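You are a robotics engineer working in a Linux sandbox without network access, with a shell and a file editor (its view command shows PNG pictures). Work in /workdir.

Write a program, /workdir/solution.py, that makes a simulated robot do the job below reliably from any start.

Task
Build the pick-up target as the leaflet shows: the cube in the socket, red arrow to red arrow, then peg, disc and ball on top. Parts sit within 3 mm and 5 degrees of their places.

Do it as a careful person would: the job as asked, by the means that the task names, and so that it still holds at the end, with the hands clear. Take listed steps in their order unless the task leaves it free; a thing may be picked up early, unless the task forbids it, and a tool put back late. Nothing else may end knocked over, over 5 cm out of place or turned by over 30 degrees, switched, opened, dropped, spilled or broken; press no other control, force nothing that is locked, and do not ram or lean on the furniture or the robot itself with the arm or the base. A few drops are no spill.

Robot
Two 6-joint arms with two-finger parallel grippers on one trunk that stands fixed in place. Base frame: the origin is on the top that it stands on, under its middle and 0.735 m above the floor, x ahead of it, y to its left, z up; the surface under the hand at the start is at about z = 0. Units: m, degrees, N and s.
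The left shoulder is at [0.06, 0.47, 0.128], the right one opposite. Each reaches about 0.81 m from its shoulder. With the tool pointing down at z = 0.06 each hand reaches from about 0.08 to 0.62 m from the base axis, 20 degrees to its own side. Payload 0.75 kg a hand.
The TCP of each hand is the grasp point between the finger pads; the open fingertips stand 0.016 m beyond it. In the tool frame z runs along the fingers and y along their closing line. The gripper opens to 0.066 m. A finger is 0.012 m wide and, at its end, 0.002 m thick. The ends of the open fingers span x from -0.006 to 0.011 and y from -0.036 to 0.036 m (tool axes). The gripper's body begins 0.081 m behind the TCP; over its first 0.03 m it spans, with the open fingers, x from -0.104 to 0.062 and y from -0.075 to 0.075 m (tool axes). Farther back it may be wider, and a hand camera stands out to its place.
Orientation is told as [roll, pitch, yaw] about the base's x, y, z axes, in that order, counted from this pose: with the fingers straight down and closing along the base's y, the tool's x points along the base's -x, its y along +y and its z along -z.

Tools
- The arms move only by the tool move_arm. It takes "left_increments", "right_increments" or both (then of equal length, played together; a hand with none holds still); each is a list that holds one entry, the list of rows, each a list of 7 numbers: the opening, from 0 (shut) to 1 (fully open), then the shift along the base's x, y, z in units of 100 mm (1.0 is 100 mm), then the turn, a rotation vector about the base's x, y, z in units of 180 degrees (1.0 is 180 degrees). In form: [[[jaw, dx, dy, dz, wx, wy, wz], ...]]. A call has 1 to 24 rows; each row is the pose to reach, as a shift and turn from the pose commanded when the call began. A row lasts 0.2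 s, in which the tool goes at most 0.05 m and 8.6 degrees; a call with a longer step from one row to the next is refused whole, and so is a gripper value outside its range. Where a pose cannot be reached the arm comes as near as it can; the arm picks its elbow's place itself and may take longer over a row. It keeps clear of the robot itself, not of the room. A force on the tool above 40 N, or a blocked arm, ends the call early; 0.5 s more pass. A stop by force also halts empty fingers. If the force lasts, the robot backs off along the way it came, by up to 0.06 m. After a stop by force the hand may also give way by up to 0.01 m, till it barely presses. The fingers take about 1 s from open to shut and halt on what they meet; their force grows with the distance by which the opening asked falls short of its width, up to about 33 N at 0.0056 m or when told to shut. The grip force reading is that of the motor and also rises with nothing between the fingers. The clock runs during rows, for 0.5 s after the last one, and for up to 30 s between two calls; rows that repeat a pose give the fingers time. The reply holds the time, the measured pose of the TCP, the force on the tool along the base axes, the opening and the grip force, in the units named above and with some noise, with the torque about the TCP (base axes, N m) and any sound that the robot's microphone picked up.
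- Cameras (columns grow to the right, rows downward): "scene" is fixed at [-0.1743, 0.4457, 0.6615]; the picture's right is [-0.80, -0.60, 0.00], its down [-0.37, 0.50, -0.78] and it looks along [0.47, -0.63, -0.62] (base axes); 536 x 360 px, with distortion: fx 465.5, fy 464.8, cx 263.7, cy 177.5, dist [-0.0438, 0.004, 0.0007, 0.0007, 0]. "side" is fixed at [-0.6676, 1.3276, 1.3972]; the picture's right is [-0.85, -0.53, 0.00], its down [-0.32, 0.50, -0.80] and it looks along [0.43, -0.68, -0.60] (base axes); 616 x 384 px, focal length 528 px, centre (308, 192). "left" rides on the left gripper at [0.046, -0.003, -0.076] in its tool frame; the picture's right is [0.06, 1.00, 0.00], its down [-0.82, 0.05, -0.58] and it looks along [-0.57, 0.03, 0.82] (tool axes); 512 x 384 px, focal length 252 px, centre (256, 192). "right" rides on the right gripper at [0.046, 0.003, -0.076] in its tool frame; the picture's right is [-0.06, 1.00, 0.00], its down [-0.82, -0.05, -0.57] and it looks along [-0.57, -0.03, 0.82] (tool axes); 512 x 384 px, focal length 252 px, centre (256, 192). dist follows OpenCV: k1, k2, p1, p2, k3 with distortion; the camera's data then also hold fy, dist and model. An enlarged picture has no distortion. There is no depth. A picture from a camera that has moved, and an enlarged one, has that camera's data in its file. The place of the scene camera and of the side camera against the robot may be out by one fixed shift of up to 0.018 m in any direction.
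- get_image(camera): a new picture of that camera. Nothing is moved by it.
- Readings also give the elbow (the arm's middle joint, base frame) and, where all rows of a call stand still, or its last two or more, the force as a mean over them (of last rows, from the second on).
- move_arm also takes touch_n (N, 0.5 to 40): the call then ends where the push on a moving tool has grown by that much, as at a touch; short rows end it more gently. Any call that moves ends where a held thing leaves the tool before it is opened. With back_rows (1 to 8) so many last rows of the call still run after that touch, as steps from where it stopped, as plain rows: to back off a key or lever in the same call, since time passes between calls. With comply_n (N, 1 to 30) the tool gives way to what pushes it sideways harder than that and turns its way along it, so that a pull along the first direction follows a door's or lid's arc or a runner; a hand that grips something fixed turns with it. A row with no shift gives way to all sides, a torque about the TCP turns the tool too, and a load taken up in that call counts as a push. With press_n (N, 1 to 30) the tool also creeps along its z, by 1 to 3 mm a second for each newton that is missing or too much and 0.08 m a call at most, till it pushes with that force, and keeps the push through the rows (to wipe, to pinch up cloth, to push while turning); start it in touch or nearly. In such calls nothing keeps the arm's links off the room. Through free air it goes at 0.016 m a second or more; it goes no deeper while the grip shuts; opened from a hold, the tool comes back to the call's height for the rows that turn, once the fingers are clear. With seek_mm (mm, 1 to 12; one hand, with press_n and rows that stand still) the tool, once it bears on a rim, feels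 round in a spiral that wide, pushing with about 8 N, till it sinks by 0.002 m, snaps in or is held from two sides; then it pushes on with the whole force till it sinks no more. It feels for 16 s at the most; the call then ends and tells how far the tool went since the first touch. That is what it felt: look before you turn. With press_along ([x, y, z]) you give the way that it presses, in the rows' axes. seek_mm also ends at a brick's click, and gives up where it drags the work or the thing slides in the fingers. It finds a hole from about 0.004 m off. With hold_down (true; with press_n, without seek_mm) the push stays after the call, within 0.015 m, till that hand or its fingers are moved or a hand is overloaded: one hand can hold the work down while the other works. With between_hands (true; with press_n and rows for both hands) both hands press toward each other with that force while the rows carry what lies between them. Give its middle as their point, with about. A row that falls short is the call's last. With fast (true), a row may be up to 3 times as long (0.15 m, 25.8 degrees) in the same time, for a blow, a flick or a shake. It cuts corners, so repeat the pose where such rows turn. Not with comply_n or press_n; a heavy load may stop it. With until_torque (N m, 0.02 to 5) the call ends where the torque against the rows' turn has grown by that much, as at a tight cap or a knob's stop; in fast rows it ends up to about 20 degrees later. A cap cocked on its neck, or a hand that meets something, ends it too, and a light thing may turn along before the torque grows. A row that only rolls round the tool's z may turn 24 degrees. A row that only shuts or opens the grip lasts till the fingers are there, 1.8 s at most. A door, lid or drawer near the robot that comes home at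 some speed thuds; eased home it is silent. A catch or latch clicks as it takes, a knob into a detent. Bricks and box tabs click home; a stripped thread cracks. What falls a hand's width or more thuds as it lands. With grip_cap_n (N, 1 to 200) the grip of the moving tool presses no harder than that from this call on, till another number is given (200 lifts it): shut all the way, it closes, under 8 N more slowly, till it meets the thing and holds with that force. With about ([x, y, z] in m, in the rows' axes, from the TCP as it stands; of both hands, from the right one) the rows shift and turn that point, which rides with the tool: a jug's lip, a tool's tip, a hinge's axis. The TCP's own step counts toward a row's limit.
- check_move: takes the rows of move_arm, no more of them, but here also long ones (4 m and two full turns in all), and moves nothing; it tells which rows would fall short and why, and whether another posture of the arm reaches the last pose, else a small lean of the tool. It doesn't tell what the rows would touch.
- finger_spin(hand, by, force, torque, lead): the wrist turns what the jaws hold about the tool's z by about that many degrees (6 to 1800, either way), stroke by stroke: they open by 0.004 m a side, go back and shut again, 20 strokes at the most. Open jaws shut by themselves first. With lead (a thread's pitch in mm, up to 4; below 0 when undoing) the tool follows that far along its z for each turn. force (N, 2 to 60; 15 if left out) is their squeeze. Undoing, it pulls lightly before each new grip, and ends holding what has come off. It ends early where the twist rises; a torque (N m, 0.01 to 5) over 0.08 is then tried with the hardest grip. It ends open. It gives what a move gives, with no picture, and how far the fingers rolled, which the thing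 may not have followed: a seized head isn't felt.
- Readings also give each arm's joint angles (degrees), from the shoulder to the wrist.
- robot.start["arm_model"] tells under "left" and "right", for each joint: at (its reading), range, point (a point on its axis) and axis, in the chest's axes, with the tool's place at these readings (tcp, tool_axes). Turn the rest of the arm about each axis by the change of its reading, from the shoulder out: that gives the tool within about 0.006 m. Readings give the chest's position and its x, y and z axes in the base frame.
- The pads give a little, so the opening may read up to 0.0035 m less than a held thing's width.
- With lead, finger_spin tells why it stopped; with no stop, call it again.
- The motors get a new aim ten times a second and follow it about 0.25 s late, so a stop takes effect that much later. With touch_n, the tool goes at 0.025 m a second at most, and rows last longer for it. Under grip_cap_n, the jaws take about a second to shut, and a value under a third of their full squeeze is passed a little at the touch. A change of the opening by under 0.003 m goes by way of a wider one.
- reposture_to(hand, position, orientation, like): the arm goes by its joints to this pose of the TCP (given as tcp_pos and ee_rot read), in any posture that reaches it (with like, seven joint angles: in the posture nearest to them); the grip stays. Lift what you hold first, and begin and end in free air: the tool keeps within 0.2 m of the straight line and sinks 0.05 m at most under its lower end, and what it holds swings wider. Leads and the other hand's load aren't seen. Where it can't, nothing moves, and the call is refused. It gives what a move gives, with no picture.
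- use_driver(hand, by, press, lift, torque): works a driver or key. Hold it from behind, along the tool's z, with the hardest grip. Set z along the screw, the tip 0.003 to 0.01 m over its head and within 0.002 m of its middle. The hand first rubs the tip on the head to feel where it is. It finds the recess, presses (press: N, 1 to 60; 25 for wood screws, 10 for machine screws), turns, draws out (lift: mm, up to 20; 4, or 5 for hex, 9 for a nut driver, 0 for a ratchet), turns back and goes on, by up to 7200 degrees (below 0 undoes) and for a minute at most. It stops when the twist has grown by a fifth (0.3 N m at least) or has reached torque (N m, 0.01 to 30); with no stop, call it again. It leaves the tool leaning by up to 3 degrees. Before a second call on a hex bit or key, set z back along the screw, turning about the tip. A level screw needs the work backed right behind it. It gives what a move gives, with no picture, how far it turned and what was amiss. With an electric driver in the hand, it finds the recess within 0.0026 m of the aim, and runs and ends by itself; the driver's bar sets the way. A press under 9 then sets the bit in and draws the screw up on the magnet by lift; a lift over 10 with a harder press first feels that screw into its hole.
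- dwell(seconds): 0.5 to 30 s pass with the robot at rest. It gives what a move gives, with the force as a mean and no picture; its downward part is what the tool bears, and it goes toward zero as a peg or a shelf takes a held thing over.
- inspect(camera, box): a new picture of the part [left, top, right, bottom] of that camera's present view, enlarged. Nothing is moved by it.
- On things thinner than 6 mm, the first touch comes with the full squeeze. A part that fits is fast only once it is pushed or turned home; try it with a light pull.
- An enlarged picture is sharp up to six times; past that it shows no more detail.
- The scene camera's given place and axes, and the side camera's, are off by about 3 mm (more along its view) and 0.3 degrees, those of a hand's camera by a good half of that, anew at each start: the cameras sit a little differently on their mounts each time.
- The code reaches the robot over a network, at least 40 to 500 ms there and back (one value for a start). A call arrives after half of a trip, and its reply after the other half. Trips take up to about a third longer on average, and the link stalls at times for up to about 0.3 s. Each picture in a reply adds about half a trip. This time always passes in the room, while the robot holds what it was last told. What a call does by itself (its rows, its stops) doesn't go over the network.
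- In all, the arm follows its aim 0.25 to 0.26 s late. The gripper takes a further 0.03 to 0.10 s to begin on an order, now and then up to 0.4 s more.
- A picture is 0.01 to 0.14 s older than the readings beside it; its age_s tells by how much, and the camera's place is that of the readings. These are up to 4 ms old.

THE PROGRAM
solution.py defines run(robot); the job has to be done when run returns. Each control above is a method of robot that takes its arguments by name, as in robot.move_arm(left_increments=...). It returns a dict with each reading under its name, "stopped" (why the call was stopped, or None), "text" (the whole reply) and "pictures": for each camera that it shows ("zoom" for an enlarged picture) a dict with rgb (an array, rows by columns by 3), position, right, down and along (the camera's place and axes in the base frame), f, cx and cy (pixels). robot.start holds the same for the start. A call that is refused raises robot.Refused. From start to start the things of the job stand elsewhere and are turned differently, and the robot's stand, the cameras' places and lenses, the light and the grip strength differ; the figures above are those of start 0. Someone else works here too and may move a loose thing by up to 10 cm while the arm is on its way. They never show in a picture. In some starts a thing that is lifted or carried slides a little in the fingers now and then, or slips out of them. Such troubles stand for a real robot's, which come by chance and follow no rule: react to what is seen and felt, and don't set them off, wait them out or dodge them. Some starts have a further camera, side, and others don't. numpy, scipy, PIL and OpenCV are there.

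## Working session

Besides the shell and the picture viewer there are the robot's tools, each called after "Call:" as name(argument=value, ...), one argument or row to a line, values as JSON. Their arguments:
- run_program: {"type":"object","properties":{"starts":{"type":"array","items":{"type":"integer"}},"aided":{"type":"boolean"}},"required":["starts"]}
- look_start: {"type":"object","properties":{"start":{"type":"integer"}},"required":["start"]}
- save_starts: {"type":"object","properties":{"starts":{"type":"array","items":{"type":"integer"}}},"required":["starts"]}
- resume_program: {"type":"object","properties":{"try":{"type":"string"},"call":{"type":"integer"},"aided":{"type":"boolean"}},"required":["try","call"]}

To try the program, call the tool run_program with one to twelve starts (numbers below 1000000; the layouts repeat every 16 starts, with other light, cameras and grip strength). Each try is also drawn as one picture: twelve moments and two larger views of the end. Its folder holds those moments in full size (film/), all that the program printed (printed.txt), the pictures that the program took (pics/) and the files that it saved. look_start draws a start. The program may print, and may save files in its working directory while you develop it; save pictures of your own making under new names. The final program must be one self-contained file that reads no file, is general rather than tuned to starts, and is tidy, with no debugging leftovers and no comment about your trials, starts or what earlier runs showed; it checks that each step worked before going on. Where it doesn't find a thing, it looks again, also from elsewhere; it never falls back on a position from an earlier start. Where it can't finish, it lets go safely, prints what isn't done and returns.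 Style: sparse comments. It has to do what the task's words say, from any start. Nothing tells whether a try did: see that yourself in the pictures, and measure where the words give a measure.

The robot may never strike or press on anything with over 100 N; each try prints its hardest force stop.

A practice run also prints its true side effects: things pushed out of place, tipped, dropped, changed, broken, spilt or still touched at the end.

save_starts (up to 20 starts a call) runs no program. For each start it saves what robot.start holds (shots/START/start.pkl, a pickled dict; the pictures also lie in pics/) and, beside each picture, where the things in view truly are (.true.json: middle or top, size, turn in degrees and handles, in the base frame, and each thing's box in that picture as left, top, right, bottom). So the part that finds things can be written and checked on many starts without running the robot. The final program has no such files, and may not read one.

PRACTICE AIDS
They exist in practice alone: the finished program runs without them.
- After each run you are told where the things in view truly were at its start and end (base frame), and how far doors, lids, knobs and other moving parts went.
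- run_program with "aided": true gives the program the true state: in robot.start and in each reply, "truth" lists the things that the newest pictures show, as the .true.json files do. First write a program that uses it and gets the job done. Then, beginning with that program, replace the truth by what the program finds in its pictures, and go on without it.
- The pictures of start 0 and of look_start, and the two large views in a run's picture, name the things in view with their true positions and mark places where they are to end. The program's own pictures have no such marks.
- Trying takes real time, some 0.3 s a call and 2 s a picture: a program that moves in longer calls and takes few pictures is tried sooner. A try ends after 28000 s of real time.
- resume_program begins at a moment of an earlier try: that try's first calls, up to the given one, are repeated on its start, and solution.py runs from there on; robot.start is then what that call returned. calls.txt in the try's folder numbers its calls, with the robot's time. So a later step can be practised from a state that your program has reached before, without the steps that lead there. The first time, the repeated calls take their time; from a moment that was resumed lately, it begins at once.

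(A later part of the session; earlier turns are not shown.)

```bash
cd /workdir; sed -n '/plan cube/,/lower/p' runs/014_start2/detail.txt | cut -c1-190 | head -48; echo; grep -B5 -A1 "is not where" runs/014_start7/detail.txt runs/014_start15/detail.txt -h | cut -c1-190; echo;  grep -h "  load" runs/014_start*/detail.txt | awk '{print $1,$3,$4,$6,$8,$9,$10,$11,$12,$13}' | awk '{k=$2; if (k!=p) printf "\n%s: ", k; p=k; $2=""; printf "%s |", $0}' | cut -c1-260
```

```text
[65] plan cube left cost 0.6 tilt 8 
[67]   track left cube 0.13 seen 1.00 marks 0.00 [312.93 334.03  25.79] tilt 0.3 hd -141.3 | true [285. 374.  25.] tilt 0 yaw 128.0
[69]   spot left cube (False,) 0.95 seen 1.00 marks 0.85 [284.99 374.81  26.16] tilt 0.2 hd -141.3 | true [285. 374.  25.] tilt 0 yaw 128.0
[69] The cube is not where it was; looking again
[71]   track scene ball 0.95 seen 1.00 marks 0.00 [ 331.48 -238.07   24.45] tilt 0.0 hd -0.3 | true [ 333. -235.   25.] tilt 0 yaw -139.0
[72]   track scene peg 0.74 seen 0.97 marks 0.00 [ 251.33 -211.63   49.38] tilt 0.4 hd -3.5 | true [ 255. -212.   48.] tilt 0 yaw 90.0
[73]   track scene cube 0.18 seen 1.00 marks 0.01 [280.01 376.7   26.38] tilt 0.7 hd -141.4 | true [285. 374.  25.] tilt 0 yaw 128.0
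[74]   track side cube 0.95 seen 1.00 marks 0.93 [282.12 375.93  26.07] tilt 0.6 hd -141.6 | true [285. 374.  25.] tilt 0 yaw 128.0
[75]   track scene disc 0.26 seen 1.00 marks 0.20 [128.84 187.05  16.88] tilt 0.3 hd 2.7 | true [135. 183.  13.] tilt 0 yaw -22.0
[76]   track side disc 0.95 seen 1.00 marks 0.91 [129.79 182.95  16.6 ] tilt 0.4 hd 0.9 | true [135. 183.  13.] tilt 0 yaw -22.0
[76] plan cube left cost 0.6 tilt 8 
[78]   track left cube 0.93 seen 1.00 marks 0.81 [286.15 375.08  27.19] tilt 0.3 hd -141.3 | true [285. 374.  25.] tilt 0 yaw 128.0
[80]   track left cube 0.82 seen 1.00 marks 0.82 [285.77 375.22  26.99] tilt 0.3 hd -141.2 | true [285. 374.  25.] tilt 0 yaw 128.0
[82]   track left cube 0.82 seen 0.91 marks 0.63 [286.08 375.21  26.95] tilt 0.4 hd -141.1 | true [285. 374.  25.] tilt 0 yaw 128.0
[86]   spot left cube (False,) 0.95 seen 1.00 marks 0.91 [286.08 375.1   26.92] tilt 0.3 hd -141.3 | true [285. 374.  25.] tilt 0 yaw 128.0
[86] The cube is not where it was; looking again
[88]   track scene ball 0.95 seen 1.00 marks 0.00 [ 331.56 -238.27   24.29] tilt 0.0 hd -0.2 | true [ 333. -235.   25.] tilt 0 yaw -139.0
[89]   track scene peg 0.74 seen 0.97 marks 0.00 [ 251.32 -211.6    49.4 ] tilt 0.4 hd -3.6 | true [ 255. -212.   48.] tilt 0 yaw 90.0
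[90]   track scene cube 0.19 seen 1.00 marks 0.04 [279.85 376.83  26.62] tilt 0.8 hd -141.5 | true [285. 374.  25.] tilt 0 yaw 128.0
[91]   track side cube 0.95 seen 1.00 marks 0.93 [282.11 375.91  26.13] tilt 0.6 hd -141.6 | true [285. 374.  25.] tilt 0 yaw 128.0
[92]   track scene disc 0.46 seen 1.00 marks 0.40 [128.8  187.09  16.92] tilt 0.7 hd 3.6 | true [135. 183.  13.] tilt 0 yaw -22.0
[93]   track side disc 0.96 seen 1.00 marks 0.93 [129.79 182.95  16.6 ] tilt 0.4 hd 0.9 | true [135. 183.  13.] tilt 0 yaw -22.0
[93] plan cube left cost 0.6 tilt 8 
[95]   track left cube 0.88 seen 1.00 marks 0.69 [286.15 375.    26.71] tilt 0.3 hd -141.3 | true [285. 374.  25.] tilt 0 yaw 128.0
[97]   track left cube 0.83 seen 1.00 marks 0.82 [286.26 375.24  27.  ] tilt 0.4 hd -141.2 | true [285. 374.  25.] tilt 0 yaw 128.0
[99]   track left cube 0.82 seen 0.89 marks 0.65 [285.95 375.15  26.9 ] tilt 0.4 hd -141.1 | true [285. 374.  25.] tilt 0 yaw 128.0
[102]   load cube 0.86 w 0.0496 in [ 1.76 -0.55 10.22] [-8.71 -0.01] [286.26 376.42  71.82] tilt 0.7 hd -140.9 | true [286. 375.  69.] tilt 0 yaw 129.0
[106]   load cube 0.92 w 0.0493 in [ 1.88  1.05 22.03] [-16.38  -0.06] [241.79 -52.77  58.51] tilt 7.8 hd 0.1 | true [246. -54.  58.] tilt 8 yaw -90.0
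[107]   track left plate 0.97 seen 0.35 marks 0.96 [241.37 -48.94   8.08] tilt 0.2 hd 0.3
[109]   load cube 0.91 w 0.0493 in [ 2.04  0.96 22.05] [-16.25  -0.06] [241.13 -47.49  47.13] tilt 0.6 hd 0.1 | true [245. -49.  46.] tilt 1 yaw -90.0
[110]   track left plate 0.97 seen 0.28 marks 0.97 [241.52 -49.03   8.5 ] tilt 0.1 hd 0.3
[111]   poise n 1 pred [ 0.37 -0.24] gap 5.7 q [ 67.  31.  76.  12.  58. -25.]
[112] lower cube [ 1.93 -2.45  1.59] [-4.2 10.2  6.2]

[121]   track scene disc 0.93 seen 1.00 marks 0.83 [200.55 279.03  18.71] tilt 0.5 hd -9.5 | true [202. 285.  13.] tilt 0 yaw -112.0
[121] plan disc left cost 0.0 tilt 8 
[123]   track left disc 0.82 seen 1.00 marks 0.59 [204.56 286.41  14.67] tilt 0.9 hd -8.3 | true [202. 285.  13.] tilt 0 yaw -112.0
[125]   track left disc 0.00 seen 1.00 marks 0.00 [212.97 286.14  14.67] tilt 0.0 hd -8.3 | true [165. 245.  13.] tilt 0 yaw -112.0
[129]   spot left disc (False,) 0.78 seen 0.97 marks 0.45 [167.4  247.04  14.51] tilt 0.9 hd 2.6 | true [165. 245.  13.] tilt 0 yaw -112.0
[129] The disc is not where it was; looking again
[131]   track scene peg 0.91 seen 0.62 marks 0.00 [198.51  50.76  70.75] tilt 0.4 hd -2.0 | true [195.  50.  70.] tilt 0 yaw 98.0
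--
[53]   track scene disc 0.95 seen 1.00 marks 0.94 [ 75.88 204.29  14.1 ] tilt 0.6 hd 4.5 | true [ 74. 199.  13.] tilt 0 yaw 53.0
[53] plan cube left cost 0.1 tilt 8 
[55]   track left cube 0.96 seen 1.00 marks 0.89 [266.59 218.67  26.81] tilt 0.5 hd 51.2 | true [264. 214.  25.] tilt 0 yaw -39.0
[57]   track left cube 0.02 seen 1.00 marks 0.06 [270.77 208.81  27.09] tilt 0.0 hd 50.8 | true [298. 297.  25.] tilt 0 yaw -36.0
[61]   spot left cube (False,) 0.97 seen 1.00 marks 0.95 [299.46 302.69  26.72] tilt 0.4 hd 54.2 | true [298. 297.  25.] tilt 0 yaw -36.0
[61] The cube is not where it was; looking again
[63]   track scene ball 0.85 seen 1.00 marks 0.00 [ 349.06 -185.9    25.5 ] tilt 0.1 hd -0.2 | true [ 344. -189.   25.] tilt 0 yaw 55.0


cube: [63]  0.87 0.0493 [ 2.33 -0.86 10.61] [-7.84 0.36] |[66]  0.92 0.0493 [-0.4 1.83 11.35] [-8.38 0.18] [238.67 |[69]  0.90 0.0493 [-0.04 1.53 11.74] [-8.5 0.1] [242.13 |
peg: [95]  0.91 0.0145 [ 3.11 0.05 23.08] [-7.91 -0.04] |[97]  0.97 0.0145 [ 2.19 0.57 24.27] [-8.77 -0.08] |[100]  0.96 0.0145 [ 2.81 0.53 24.23] [-8.83 -0.1 |[109]  0.95 0.0145 [ 2.66 0.44 24.17] [-8.86 -0.06] |
disc: [136]  0.98 0.038 [2.23 0.33 6.98] [-7.57 -0.02] [121.03 |[138]  0.98 0.038 [2.22 0.58 7.18] [-7.73 0.05] [241.56 |[142]  0.98 0.038 [2.22 0.29 7.39] [-7.65 0.41] [241.39 |
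ball: [170]  0.83 0.0481 [-0.58 -0.05 2.75] [-8.12 -0.8 ] |[172]  0.79 0.0481 [-0.27 0.36 2.88] [-5.08 -0.51] [241.16 |[175]  0.81 0.0481 [-0.2 0.59 2.97] [-9.73 -1.11] [241.5 |
cube: [66]  0.86 0.0494 [2.02 0.95 8.65] [-7.25 -0.28] [155.58 |[68]  0.90 0.0494 [2.5 0.63 8.24] [-7.24 -0.36] [186.89 |[71]  0.84 0.0494 [2.53 1.19 8.34] [-7.25 -0.41] [187.56 |
peg: [98]  0.96 0.0144 [ 3.29 -0.81 24.8 ] [-8.98 |[100]  0.97 0.0144 [ 3.87 0.11 24.24] [-8.77 0.48] |[103]  0.95 0.0144 [ 3.83 0.06 24.17] [-8.89 0.44] |
disc: [130]  0.84 0.0378 [0.69 1.11 6.01] [-7.23 -0.28] [160.53 |[132]  0.83 0.0378 [0.49 0.95 5.74] [-7.32 -0.33] [187.92 |[136]  0.82 0.0378 [0.46 1.06 6.21] [-7.27 -0.32] [188.18 |
ball: [160]  0.73 0.0483 [1.31 0.39 3.37] [-23.69 -0.91] [218. |[162]  0.76 0.0483 [1.41 0.18 4.06] [-20.37 -1.5 ] |[165]  0.77 0.0483 [1.2 0.02 4.16] [-21.22 -2.02] [188.5 |
cube: [62]  0.98 0.0495 [ 2.01 0.97 10.71] [-7.16 -0.52] |[64]  0.93 0.0491 [ 1.4 -0.24 16.05] [-9.23 -0.16] |[67]  0.92 0.0491 [ 1.51 -0.29 16.11] [-9.17 -0.08] |[77]  0.94 0.0491 [ 1.67 0.02 15.96] [-9.03 -0.07] |[85]  0.92 0.0491 [ 1.5 -0.11 16.02] [-8.9 -0
peg: [109]  0.86 0.0145 [ 3.57 0.26 24.15] [-8.84 -0.19] |[111]  0.97 0.0145 [ 3.4 1.11 24.25] [-8.88 -0.16] |[114]  0.96 0.0145 [ 3.31 0.86 24.33] [-8.85 -0.16] |
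disc: [142]  0.82 0.0374 [0.29 0.5 5.31] [-6.98 -0.04] [182.66 |[144]  0.82 0.0374 [0.85 1.06 5.26] [-7.15 0.01] [190.62 |[148]  0.82 0.0374 [0.58 0.69 5.37] [-7.11 0.08] [193.9 |[160]  0.82 0.0374 [0.65 0.83 5.48] [-7.09 0.03] [193.21 |
ball: [185]  0.80 0.0479 [0.2 0.37 2.01] [-29.9 0.13] [ |[188]  0.74 0.0479 [0.36 1.34 1.79] [-28.69 1.04] [192.89 |[191]  0.76 0.0479 [0.22 0.93 2.58] [-27.76 1.7 ] |
cube: [62]  0.87 0.0494 [1.93 1.83 8.85] [-7.58 0.05] [ |[64]  0.92 0.0492 [ 1.77 -0.01 12.54] [-8.23 0.33] |[67]  0.84 0.0492 [ 2.03 0.06 12.61] [-8.23 0.34] |
peg: [91]  0.94 0.0144 [ 2.86 0.92 22.85] [-8.03 0.05] |[93]  0.97 0.0144 [ 2.49 0.5 22.63] [-7.92 0.15] |[96]  0.96 0.0144 [ 2.4 0.59 22.77] [-8.1 0.19] |
disc: [123]  0.80 0.0367 [-1.33 0.77 5.8 ] [-6.74 -0.1 |[125]  0.82 0.0367 [-1.12 0.58 6.13] [-5.84 0.06] [ |[129]  0.84 0.0367 [-1.42 0.22 6.22] [-5.92 0.16] [ |
ball: [155]  0.81 0.0477 [-0.98 1.83 1.92] [-1.18 -0.57] [ |[158]  0.81 0.0477 [-1.67 0.32 2.14] [-0.55 -0.89] [ |[161]  0.80 0.0477 [-1.72 0.09 1.92] [ 3.03 -0.78] |
cube: [74]  0.95 0.0493 [0.78 0.45 8.62] [ 0.18 -0.22] |[77]  0.91 0.0491 [-2.01 0.97 12.68] [-3.33 0.06] [191.95 |[73]  0.82 0.0495 [ 4.16 -0.35 10.57] [-14.73 0.01] |[75]  0.93 0.0495 [ 3.41 0.29 10.55] [-14.75 -0.11] |[78]  0.95 0.0495 [ 3.63 0.52 10.53] [-
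peg: [112]  0.97 0.0144 [ 1.43 1.27 22.68] [-7.85 0.25] |[114]  0.95 0.0144 [ 1.85 1.08 23.36] [-7.68 0.31] |[117]  0.97 0.0144 [ 1.56 1.08 23.17] [-7.88 0.31] |
disc: [142]  0.84 0.0378 [ 1.52 -0.66 7.61] [-6.51 -0.45] |[144]  0.83 0.0378 [ 0.98 -0.35 7.35] [-6.58 -0.47] |[148]  0.85 0.0378 [ 1.09 -0.21 7.23] [-6.62 -0.38] |
ball: [172]  0.79 0.0476 [-0.03 1.17 2.76] [-9.12 0.14] [ |[175]  0.82 0.0476 [0.08 1.35 3.02] [-10.58 0.83] [243.48 |[178]  0.80 0.0476 [0.16 1.35 3.18] [-9.96 1.4 ] |
cube: [75]  0.93 0.0497 [ 1.02 -0.77 9.18] [-7.34 0.32] |[77]  0.92 0.0497 [-0.25 -1.18 9.19] [-7.41 0.22] [299.15 |[80]  0.92 0.0497 [ 0.12 -0.79 9.62] [-7.56 0.09] |
peg: [105]  0.97 0.0147 [ 5.24 -1.03 22.72] [-15.76 -0.58] |[107]  0.97 0.0147 [ 4.55 -0.91 24.24] [-16.8 -0.42] |[110]  0.97 0.0147 [ 4.72 -0.59 24.23] [-16.58 -0.46] |
disc: [134]  0.82 0.0378 [ 0.39 -0.9 5.78] [-6.71 -0.19] |[136]  0.82 0.0378 [ 0.94 -0.89 6.03] [-6.65 -0.29] |[140]  0.83 0.0374 [ 1.47 -0.79 5.97] [-6.75 -0.19] |
ball: [165]  0.73 0.0479 [-0.89 0.41 2.24] [-1.37 -0.38] [ |[169]  0.75 0.0479 [-0.9 0.28 2.69] [-4.7 -0.42] [298.27 |[173]  0.67 0.0479 [-0.32 0.41 2.63] [-4.91 -1.58] [297.92 |[181]  0.69 0.0479 [-0.03 0.39 2.57] [-2.4 -1. ] |
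cube: [102]  0.86 0.0496 [ 1.76 -0.55 10.22] [-8.71 -0.01] |[106]  0.92 0.0493 [ 1.88 1.05 22.03] [-16.38 -0.06] |[109]  0.91 0.0493 [ 2.04 0.96 22.05] [-16.25 -0.06] |[115]  0.92 0.0493 [ 2.15 0.93 22.11] [-16.29 -0.15] |
peg: [144]  0.93 0.0146 [ 3.31 0.88 23.74] [-8.14 -0.6 |[146]  0.96 0.0146 [ 3.93 1.21 23.52] [-7.9 -0.28] |[149]  0.97 0.0146 [ 3.87 1.38 23.43] [-8.02 -0.36] |[160]  0.95 0.0146 [ 4.29 1.66 23.4 ] [-9.67 |
disc: [186]  0.82 0.0375 [1.53 0.44 6.91] [-7.11 -0.07] [131.95 |[188]  0.83 0.037 [1.23 0.53 7.19] [-7.16 -0.13] [242.25 |[192]  0.81 0.037 [1.32 0.74 7.88] [-7.21 -0.23] [241.19 |
ball: [216]  0.83 0.0482 [0.17 0.55 3.18] [-3.5 -0.04] [ |[218]  0.81 0.0479 [0.14 1.41 0.89] [-2.02 -1.27] [238.27 |[221]  0.82 0.0479 [0.1 1.33 1.24] [-2.51 -1.24] [243.38 |
cube: [73]  0.99 0.0497 [ 2.64 0.1 10.55] [-7.57 0.25] |[75]  0.91 0.0497 [ 3.04 -0.71 10.59] [-7.91 0.29] |[78]  0.92 0.0497 [ 3.18 -0.68 10.53] [-7.85 0.26] |
peg: [105]  0.95 0.0148 [ 3.85 1.43 23.88] [-8.51 0.71] |[107]  0.97 0.0148 [ 2.94 1.55 24.03] [-8.42 0.71] |[110]  0.95 0.0148 [ 3.36 1.27 24.17] [-8.73 0.73] |
disc: [135]  0.96 0.0382 [1.25 1.22 5.71] [-7.16 0.41] [ |[137]  0.96 0.0382 [1.19 1.23 5.82] [-7.39 0.04] [249.04 |[141]  0.99 0.0382 [1.42 1.38 6.44] [-7.75 0.2 ] |[151]  0.86 0.038 [0.61 1.32 5.46] [-20.38 0.42] [248.27 |
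ball: [177]  0.84 0.0479 [-0.18 1.48 1.01] [3.46 0.23] [328.43 |[179]  0.85 0.0479 [-0.26 1.37 1.34] [ 4.07 -0.05] |[182]  0.82 0.0479 [-0.44 1.27 1.12] [ 5.32 -0.21] |
cube: [62]  0.91 0.0495 [ 1.57 1.8 10.46] [-9.22 0.44] |[65]  0.93 0.0495 [ 1.56 -1.32 10.65] [-9.18 0.24] |[68]  0.92 0.0495 [ 1.45 -0.95 10.52] [-9.18 0.22] |[80]  0.94 0.0495 [ 1.49 -0.84 10.55] [-9.18 0.21] |
peg: [106]  0.97 0.0146 [ 1.84 0.3 22.55] [-8.21 -0.65] |[108]  0.97 0.0146 [ 1.82 0.2 22.84] [-8.27 -0.63] |[111]  0.94 0.0146 [ 2.03 0.12 23.05] [-8.52 -0.56] |
disc: [138]  0.99 0.0374 [ 0.83 -0.05 5.89] [-8.04 0.21] |[140]  0.99 0.0374 [ 0.76 -0.16 5.61] [-8.03 0.24] |[144]  0.90 0.0374 [ 1.06 -0.01 6.08] [-7.42 0.21] |
ball: [168]  0.84 0.0476 [-0.5 0.44 1.47] [ 3.14 -1.4 |[171]  0.77 0.0476 [-0.49 -0.6 1.38] [ 4.45 -1.5 |[174]  0.81 0.0476 [-0.65 -0.14 1.47] [ 5.91 -1.03] |
cube: [63]  0.89 0.0493 [ 2.15 1.58 10.39] [-7.59 0.35] |[66]  0.85 0.0493 [ 2.14 -0.77 10.42] [-7.49 0.14] |[69]  0.84 0.0493 [ 2.22 -0.37 10.4 ] [-7.56 |
peg: [94]  0.96 0.0148 [ 1.24 -0.59 23.27] [-7.48 0.21] |[96]  0.97 0.0148 [ 1.68 -0.99 23.55] [-7.49 0.27] |[99]  0.97 0.0148 [ 1.37 -0.79 23.91] [-7.56 0.16] |
disc: [123]  0.98 0.0378 [ 1.45 -0.04 6.04] [-8.01 0.46] |[125]  0.98 0.0378 [ 1.76 -0.56 6.29] [-7.9 0.45] |[129]  0.98 0.0378 [ 1.57 -0.46 6.55] [-7.9 0.35] |
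ball: [153]  0.76 0.0479 [ 1.54 -1.4 2.89] [-6.87 0.63] |[155]  0.75 0.0479 [ 0.8 -0.89 2.54] [-4.29 0.47] |[158]  0.75 0.0479 [ 0.6 -0.7 2.71] [-6.09 0.38] |
cube: [67]  0.95 0.0495 [ 3.13 0.85 10.99] [-7.53 -0.07] |[70]  0.91 0.0495 [ 3.53 -0.72 10.5 ] [-7.9 |[73]  0.89 0.0495 [ 3.63 -0.69 10.59] [-7.89 -0.01] |
peg: [101]  0.97 0.0145 [ 3.95 -0.5 25.68] [-8.49 -0.54] |[103]  0.96 0.0145 [ 4.02 -0.36 26.15] [-8.6 -0.52] |[106]  0.92 0.0145 [ 4.62 -0.51 25.73] [-8.66 -0.54] |
disc: [143]  0.82 0.038 [1.12 0.94 8.27] [-7.47 -0.1 ] |[145]  0.82 0.038 [1.55 0.45 8.13] [-7.52 -0.12] [196.3 |[149]  0.83 0.038 [1.85 0.82 8.19] [-7.48 -0.19] [198.68 |
ball: [176]  0.75 0.0482 [3.47 0.7 3.64] [-16.03 0.4 ] |[178]  0.76 0.0482 [3.77 0.49 3.58] [-19.07 1. ] |[181]  0.77 0.0482 [3.48 0.43 3.61] [-23.62 0.47] [197.6 |
```

```bash
cd /workdir && cat mk.sh && cat dev/wrap.py && cat src/a_geo.py
```

```text
#!/bin/bash
cd /workdir; cat src/[a-e]_*.py > core.py
if [ "$1" = final ]; then cp core.py solution.py; else cat core.py dev/wrap.py $1 > solution.py; fi
python3 -c "import ast;ast.parse(open('/workdir/solution.py').read())"


# ---- development wrapper
import pickle as _pk, time as _tm, traceback as _tb
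np.set_printoptions(precision=2, suppress=True, linewidth=190)
_N = {'drilled cube': 'cube', 'round peg': 'peg', 'cup disc': 'disc', 'hard ball': 'ball', 'leaflet': 'leaflet'}
class _Rec:
    def __init__(s, robot):
        s.r = robot; s.start = robot.start; s.Refused = robot.Refused; s.log = []; s.truth = {}; s.fits = []; s.t = 0; s.last = {}
    def __getattr__(s, name):
        def call(**kw):
            r = getattr(s.r, name)(**kw)
            for t in r.get('truth') or []:
                if t['name'] in _N: s.truth[_N[t['name']]] = t
            s.t = r.get('time_s', s.t); s.last = r
            c = dict(r); c['pictures'] = {k: {a: b for a, b in p.items() if a != 'rgb'} for k, p in r['pictures'].items()}
            s.log.append((name, kw, c))
            if r.get('stopped') or 'short' in r['text'] or 'sound' in r['text'] or 'heard' in r['text']:
                print('   !!', r.get('stopped'), [l for l in r['text'].split('\n') if 'short' in l or 'sound' in l or 'heard' in l])
            return r
        return call
_run = run
def _debug(rec):
    global fit, print
    import builtins
    out = open('detail.txt', 'w')
    def print(*a):
        builtins.print(f'[{len(rec.log)}]', *a, file=out, flush=True)
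        if not str(a[0]).startswith('  ') or '!!' in str(a[0]): builtins.print(f'[{len(rec.log)}]', *a)
    _fit = fit
    def fit(view, name, T, prior, others, *a):
        f = _fit(view, name, T, prior, others, *a)
        rec.fits.append((getattr(view, 'call', None), name, view.T, T, f.T, f.score, prior, [(s.place, s.half, s.pad) for s in others], np.packbits(view.covered > 0) if not rec.fits or rec.fits[-1][0] != view.call else None))
        return f
    _vi = View.__init__
    def vi(s, *a): _vi(s, *a); s.call = len(rec.log)
    View.__init__ = vi
    def tr(name, T):
        t = rec.truth.get(name)
        if T is None: return ''
        return f"{T[:3,3]*1000} tilt {angle(T[:3,2],UP):.1f} hd {heading(T):.1f}" + (f" | true {np.array(t['centre'])*1000} tilt {t['tilt']} yaw {t['yaw']}" if t else '')
    def wrap(cls, meth, after):
        old = getattr(cls, meth)
        def new(s, *a, **k):
            n = len(rec.log); r = old(s, *a, **k); rec.n = len(rec.log) - n; after(s, r, *a); return r
        setattr(cls, meth, new)
    F = lambda arm: np.array(rec.last[arm.side + '_wrist_force'])
    wrap(Scene, 'track', lambda s, r, cam, name, *a: print(f'  track {cam} {name} {r.score:.2f} seen {r.seen:.2f} marks {r.marks:.2f}', tr(name, r.T)))
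    wrap(Scene, 'spot', lambda s, r, cam, name, *a: print(f'  spot {cam} {name} {a[1:]} {r.score:.2f} seen {r.seen:.2f} marks {r.marks:.2f}', tr(name, r.T)))
    wrap(Scene, 'measure_load', lambda s, r, arm, *a: print(f'  load {arm.load} {max(f[5] for f in rec.fits if f[0] == len(rec.log)):.2f} w {arm.width} in', arm.in_hand[:3, 3] * 1000, np.degrees(np.arcsin(arm.in_hand[:2, 2])), tr(arm.load, arm.tool @ arm.in_hand)))
    wrap(Scene, 'is_seated', lambda s, r, arm, name: print(('  ' if r else '') + f'seated {name} {r}', (s.at[name] - s.seat_of(name))[:3, 3] * 1000))
    wrap(Job, 'calibrate', lambda s, r: print('  calib', tr('plate', s.at['plate']), *[a.error for a in s.arms.values()], *[T[:3, 3] * 1000 for T in s.scene.fixed_cameras.values()], 'holder' in s.at))
    wrap(Job, 'plan', lambda s, r: print(f'plan {r.name} {r.arm.side} cost {r.cost:.1f} tilt {angle((r.start @ r.grip)[:3, 2], -UP):.0f}', '' if r.goal is None else ('to ' + tr('', r.goal))))
    def poised(s, r, T, point, *a):
        aim = apply(T, point[None])[0]; rec.aim = aim; rec.point = point
        print('  poise n', rec.n, 'pred', (s.place_of(point, s.lowered(s.q, point, aim[2])) - aim)[:2] * 1000, 'gap', round((s.place_of(point) - aim)[2] * 1000, 1), 'q', s.q.round(0))
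    wrap(Arm, 'poise', poised)
    wrap(Arm, 'lower', lambda s, r, point, z: print(('  ' if (s.place_of(point) - rec.aim)[2] < -0.003 or s.load == 'ball' else '') + 'lower', s.load, (s.place_of(point) - rec.aim) * 1000, F(s)))
    wrap(Arm, 'press_down', lambda s, r, z: print('  pressed n', rec.n, round((s.tool[2, 3] - z) * 1000, 1), F(s), s.load, 'off', (s.place_of(rec.point) - rec.aim)[:2] @ s.tool[:2, :2] * 1000 if hasattr(rec, 'aim') else ''))
def run(robot):
    rec = _Rec(robot); _debug(rec); t0 = _tm.process_time()
    try:
        _run(rec)
    except Exception:
        print(_tb.format_exc())
    _pk.dump(dict(log=rec.log, fits=rec.fits, start=robot.start), open('log.pkl', 'wb'))
    print('cpu', round(_tm.process_time() - t0), 'sim', rec.t)
"""Builds the pick-up target: the cube in the socket, then peg, disc and ball on top.

Known shapes are fitted to the pictures to find the things. The arms are calibrated on the
socket plate, and each part is aligned by the camera of the hand that holds it.
Lengths are in metres, angles in degrees, poses are 4x4 matrices in the base frame.
"""
import itertools
from collections import Counter, namedtuple
from contextlib import suppress

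import cv2
import numpy as np
from scipy.optimize import least_squares
from scipy.spatial.transform import Rotation


class Trouble(Exception):
    """A step did not work; the scene has to be looked at anew."""


# ---------------------------------------------------------------- geometry

def pose(rotation=None, position=(0, 0, 0)):
    T = np.eye(4)
    if rotation is not None:
        T[:3, :3] = rotation
    T[:3, 3] = position
    return T


def shift(x=0.0, y=0.0, z=0.0):
    return pose(None, (x, y, z))


def turn(axis, degrees):
    """Turn about the axis 0, 1 or 2; an array of angles gives an array of poses."""
    a = np.radians(degrees)
    i, j = (axis + 1) % 3, (axis + 2) % 3
    T = np.tile(np.eye(4), np.shape(a) + (1, 1))
    T[..., i, i] = T[..., j, j] = np.cos(a)
    T[..., j, i] = np.sin(a)
    T[..., i, j] = -np.sin(a)
    return T


def inverse(T):
    return np.linalg.inv(T)


def apply(T, points):
    return points @ np.swapaxes(T[..., :3, :3], -1, -2) + T[..., None, :3, 3]


def nudged(T, step):
    """T turned about its own origin by step[:3] (radians) and moved by step[3:]."""
    return pose(Rotation.from_rotvec(step[:3]).as_matrix() @ T[:3, :3], T[:3, 3] + step[3:])


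def offset(T, start):
    """The step that takes start to T."""
    return np.r_[Rotation.from_matrix(T[:3, :3] @ start[:3, :3].T).as_rotvec(), T[:3, 3] - start[:3, 3]]


def angle(a, b):
    return np.degrees(np.arctan2(np.linalg.norm(np.cross(a, b)), np.dot(a, b)))


def unit(v):
    return v / (np.linalg.norm(v, axis=-1, keepdims=True) + 1e-12)


def aimed(T, old, new):
    """T turned the shortest way so that the direction old becomes new."""
    return nudged(T, np.r_[unit(np.cross(old, new)) * np.radians(angle(old, new)), 0, 0, 0])


def heading(T):
    return np.degrees(np.arctan2(T[1, 0], T[0, 0]))


def grid(*axes):
    return np.array(list(itertools.product(*axes)), float)


def ring(radius, z, count=48):
    a = np.arange(count) * 2 * np.pi / count
    return np.c_[radius * np.cos(a), radius * np.sin(a), np.full(count, z)]


def globe(radius, count):
    z = np.linspace(-1, 1, count)
    a = np.arange(count) * np.pi * (3 - np.sqrt(5))
    return radius * np.c_[np.sqrt(1 - z * z) * np.cos(a), np.sqrt(1 - z * z) * np.sin(a), z]


UP = np.array([0.0, 0.0, 1.0])
DOWN = turn(1, 180)


class Solid:
    """A box of these half sizes, or a cylinder (radius, half height), grown by pad."""

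    def __init__(self, place, half, pad=0.0, ground=False):
        self.place, self.half, self.pad, self.ground = place, np.array(half, float), pad, ground
        self.back = inverse(place).astype(np.float32)

    def moved(self, T):
        return Solid(T @ self.place, self.half, self.pad, self.ground)

    def distance(self, points):
        p = np.abs(points.astype(np.float32) @ self.back[:3, :3].T + self.back[:3, 3])
        sides = [p[..., i] for i in range(3)] if len(self.half) == 3 else [np.hypot(p[..., 0], p[..., 1]), p[..., 2]]
        d = [side - np.float32(half) for side, half in zip(sides, self.half)]
        outside = np.sqrt(sum(np.maximum(e, 0) ** 2 for e in d))
        return outside + np.minimum(np.maximum.reduce(d), 0) - self.pad


# ---------------------------------------------------------------- the things

# A contour is the outline of a convex set of points, stronger in its hue inside than outside.
# A mark lies on the face that looks along facing; a crease counts only inside the first contour.
Contour = namedtuple("Contour", "points hue solid facing crease", defaults=(0, None, False))
Shape = namedtuple("Shape", "solids contours")
# grip: height of the TCP over the part's middle; seat: height of that middle over the thing below;
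# entry: how far the part goes into or onto it; play: the sideways error that its lead-in takes up.
Part = namedtuple("Part", "width half_height grip base seat entry play")

PLATE_TOP = 0.008
PARTS = {
    "cube": Part(0.050, 0.025, 0.011, "plate", 0.025, 0.0143, 0.0007),
    "peg": Part(0.016, 0.040, 0.024, "cube", 0.037, 0.0280, 0.0006),
    "disc": Part(0.039, 0.013, 0.007, "peg", 0.039, 0.0140, 0.0006),
    "ball": Part(0.050, 0.025, 0.003, "disc", 0.034, 0.0040, 0.0012),
}
SEARCH_ORDER = ("ball", "peg", "cube", "disc")


def make_shapes():
    def arrow(tip, back, half_width, z):
        return np.array([[tip, 0, z], [back, half_width, z], [back, -half_width, z]])

    quarters = turn(2, [0, 90, 180, 270])
    wall = np.r_[grid((0.02575, 0.03375), (-0.0217, 0.0217), (0, 0.0117)),
                 grid((0.02715, 0.03235), (-0.0203, 0.0203), (0.0143,))]
    plate = Shape(
        [Solid(shift(-0.005, 0, -0.004), (0.065, 0.07, 0.004), ground=True)]
        + [Solid(T @ shift(0.02975, 0, 0.007), (0.004, 0.0217, 0.007), ground=True) for T in quarters],
        [Contour(apply(T, wall), "dark", k + 1) for k, T in enumerate(quarters)]
        + [Contour(arrow(-0.0375, -0.05355, 0.0102, 0), "red", 0, UP),
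           Contour(grid((-0.07, 0.06), (-0.07, 0.07), (0,)), "either", 0, UP)])
    side, flat = (-0.025, 0.025), (-0.0245, 0.0245)
    cube = Shape(
        [Solid(shift(), (0.025, 0.025, 0.025))],
        [Contour(np.r_[grid(side, flat, flat), grid(flat, side, flat), grid(flat, flat, side)], "wood"),
         Contour(ring(0.00843, 0.025), "dark", 0, UP), Contour(arrow(-0.02335, -0.01075, 0.00907, 0.0253), "red", 0, UP),
         Contour(0.995 * grid(side, side, (0.025,)), "bright", 0, UP, True)])
    peg = Shape(
        [Solid(shift(), (0.008, 0.04))],
        [Contour(np.concatenate([ring(0.008, s * 0.0376) for s in (-1, 1)]
                                + [ring(0.0069, s * 0.04) for s in (-1, 1)]), "blue")])
    peg_in_holder = Shape(
        peg.solids, [Contour(np.r_[ring(0.008, -0.024), ring(0.008, 0.0376), ring(0.0069, 0.04)], "blue")])
    disc = Shape(
        [Solid(shift(), (0.0195, 0.013))],
        [Contour(np.concatenate([ring(0.0195, s * 0.0124) for s in (-1, 1)]
                                + [ring(0.0189, s * 0.013) for s in (-1, 1)]), "wood"),
         Contour(ring(0.013, 0.013), "pale", 0, UP), Contour(ring(0.0085, -0.013), "dark", 0, -UP),
         Contour(ring(0.0192, 0.0127), "bright", 0, UP, True)])
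    ball = Shape([Solid(shift(), (0, 0, 0), 0.025)], [Contour(globe(0.0248, 900), "red")])
    holder = Shape(
        [Solid(shift(0, -0.042, 0.004), (0.025, 0.0735, 0.004), ground=True),
         Solid(shift(0, 0, 0.016), (0.0135, 0.008)), Solid(shift(0, -0.08, 0.012), (0.018, 0.004), ground=True)],
        [Contour(grid((-0.025, 0.025), (-0.1155, 0.0315), (0, 0.008)), "dark")])
    face = shift(-0.0965) @ turn(1, 29.2)
    leaflet = Shape(
        [Solid(face @ shift(0.012, 0, 0.152), (0.012, 0.21, 0.152)), Solid(shift(), (0.0965, 0.21, 0.003))],
        [Contour(apply(face, grid((0,), (-0.21, 0.21), (0.002, 0.303))), "bright")])
    return dict(plate=plate, cube=cube, peg=peg, peg_in_holder=peg_in_holder, disc=disc, ball=ball, holder=holder,
                leaflet=leaflet)


SHAPES = make_shapes()
CUBE_TURNS = np.array([pose(R) for R in Rotation.create_group("O").as_matrix()])


def solids_of(name, T):
    return [solid.moved(T) for solid in SHAPES[name].solids]


def set_down(name, T):
    return shift(z=-apply(T, SHAPES[name].contours[0].points)[:, 2].min()) @ T


def levelled(name, T, within):
    """The nearest attitude in which the thing rests on a level surface, if T is that near to it."""
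    if name == "ball":
        return pose(None, T[:3, 3])
    if name == "cube":
        up = max(np.r_[T[:3, :3].T, -T[:3, :3].T], key=lambda v: v[2])
    elif abs(T[2, 2]) > 0.7:
        up = T[:3, 2] * np.sign(T[2, 2])
    else:
        up = unit(UP - T[2, 2] * T[:3, 2])
        T = pose(np.c_[up, np.cross(T[:3, 2], up), T[:3, 2]], T[:3, 3])
    return aimed(T, up, UP) if angle(up, UP) < within else T


def apart(name, T, other):
    """Distance and angle between two poses of a thing, leaving out the turns that its shape does not show."""
    step = offset(T, other)
    tilt = angle(T[:3, 2], other[:3, 2])
    turned = {"ball": 0, "disc": tilt, "peg": min(tilt, 180 - tilt)}.get(name, np.degrees(np.linalg.norm(step[:3])))
    return np.linalg.norm(step[3:]), turned
```

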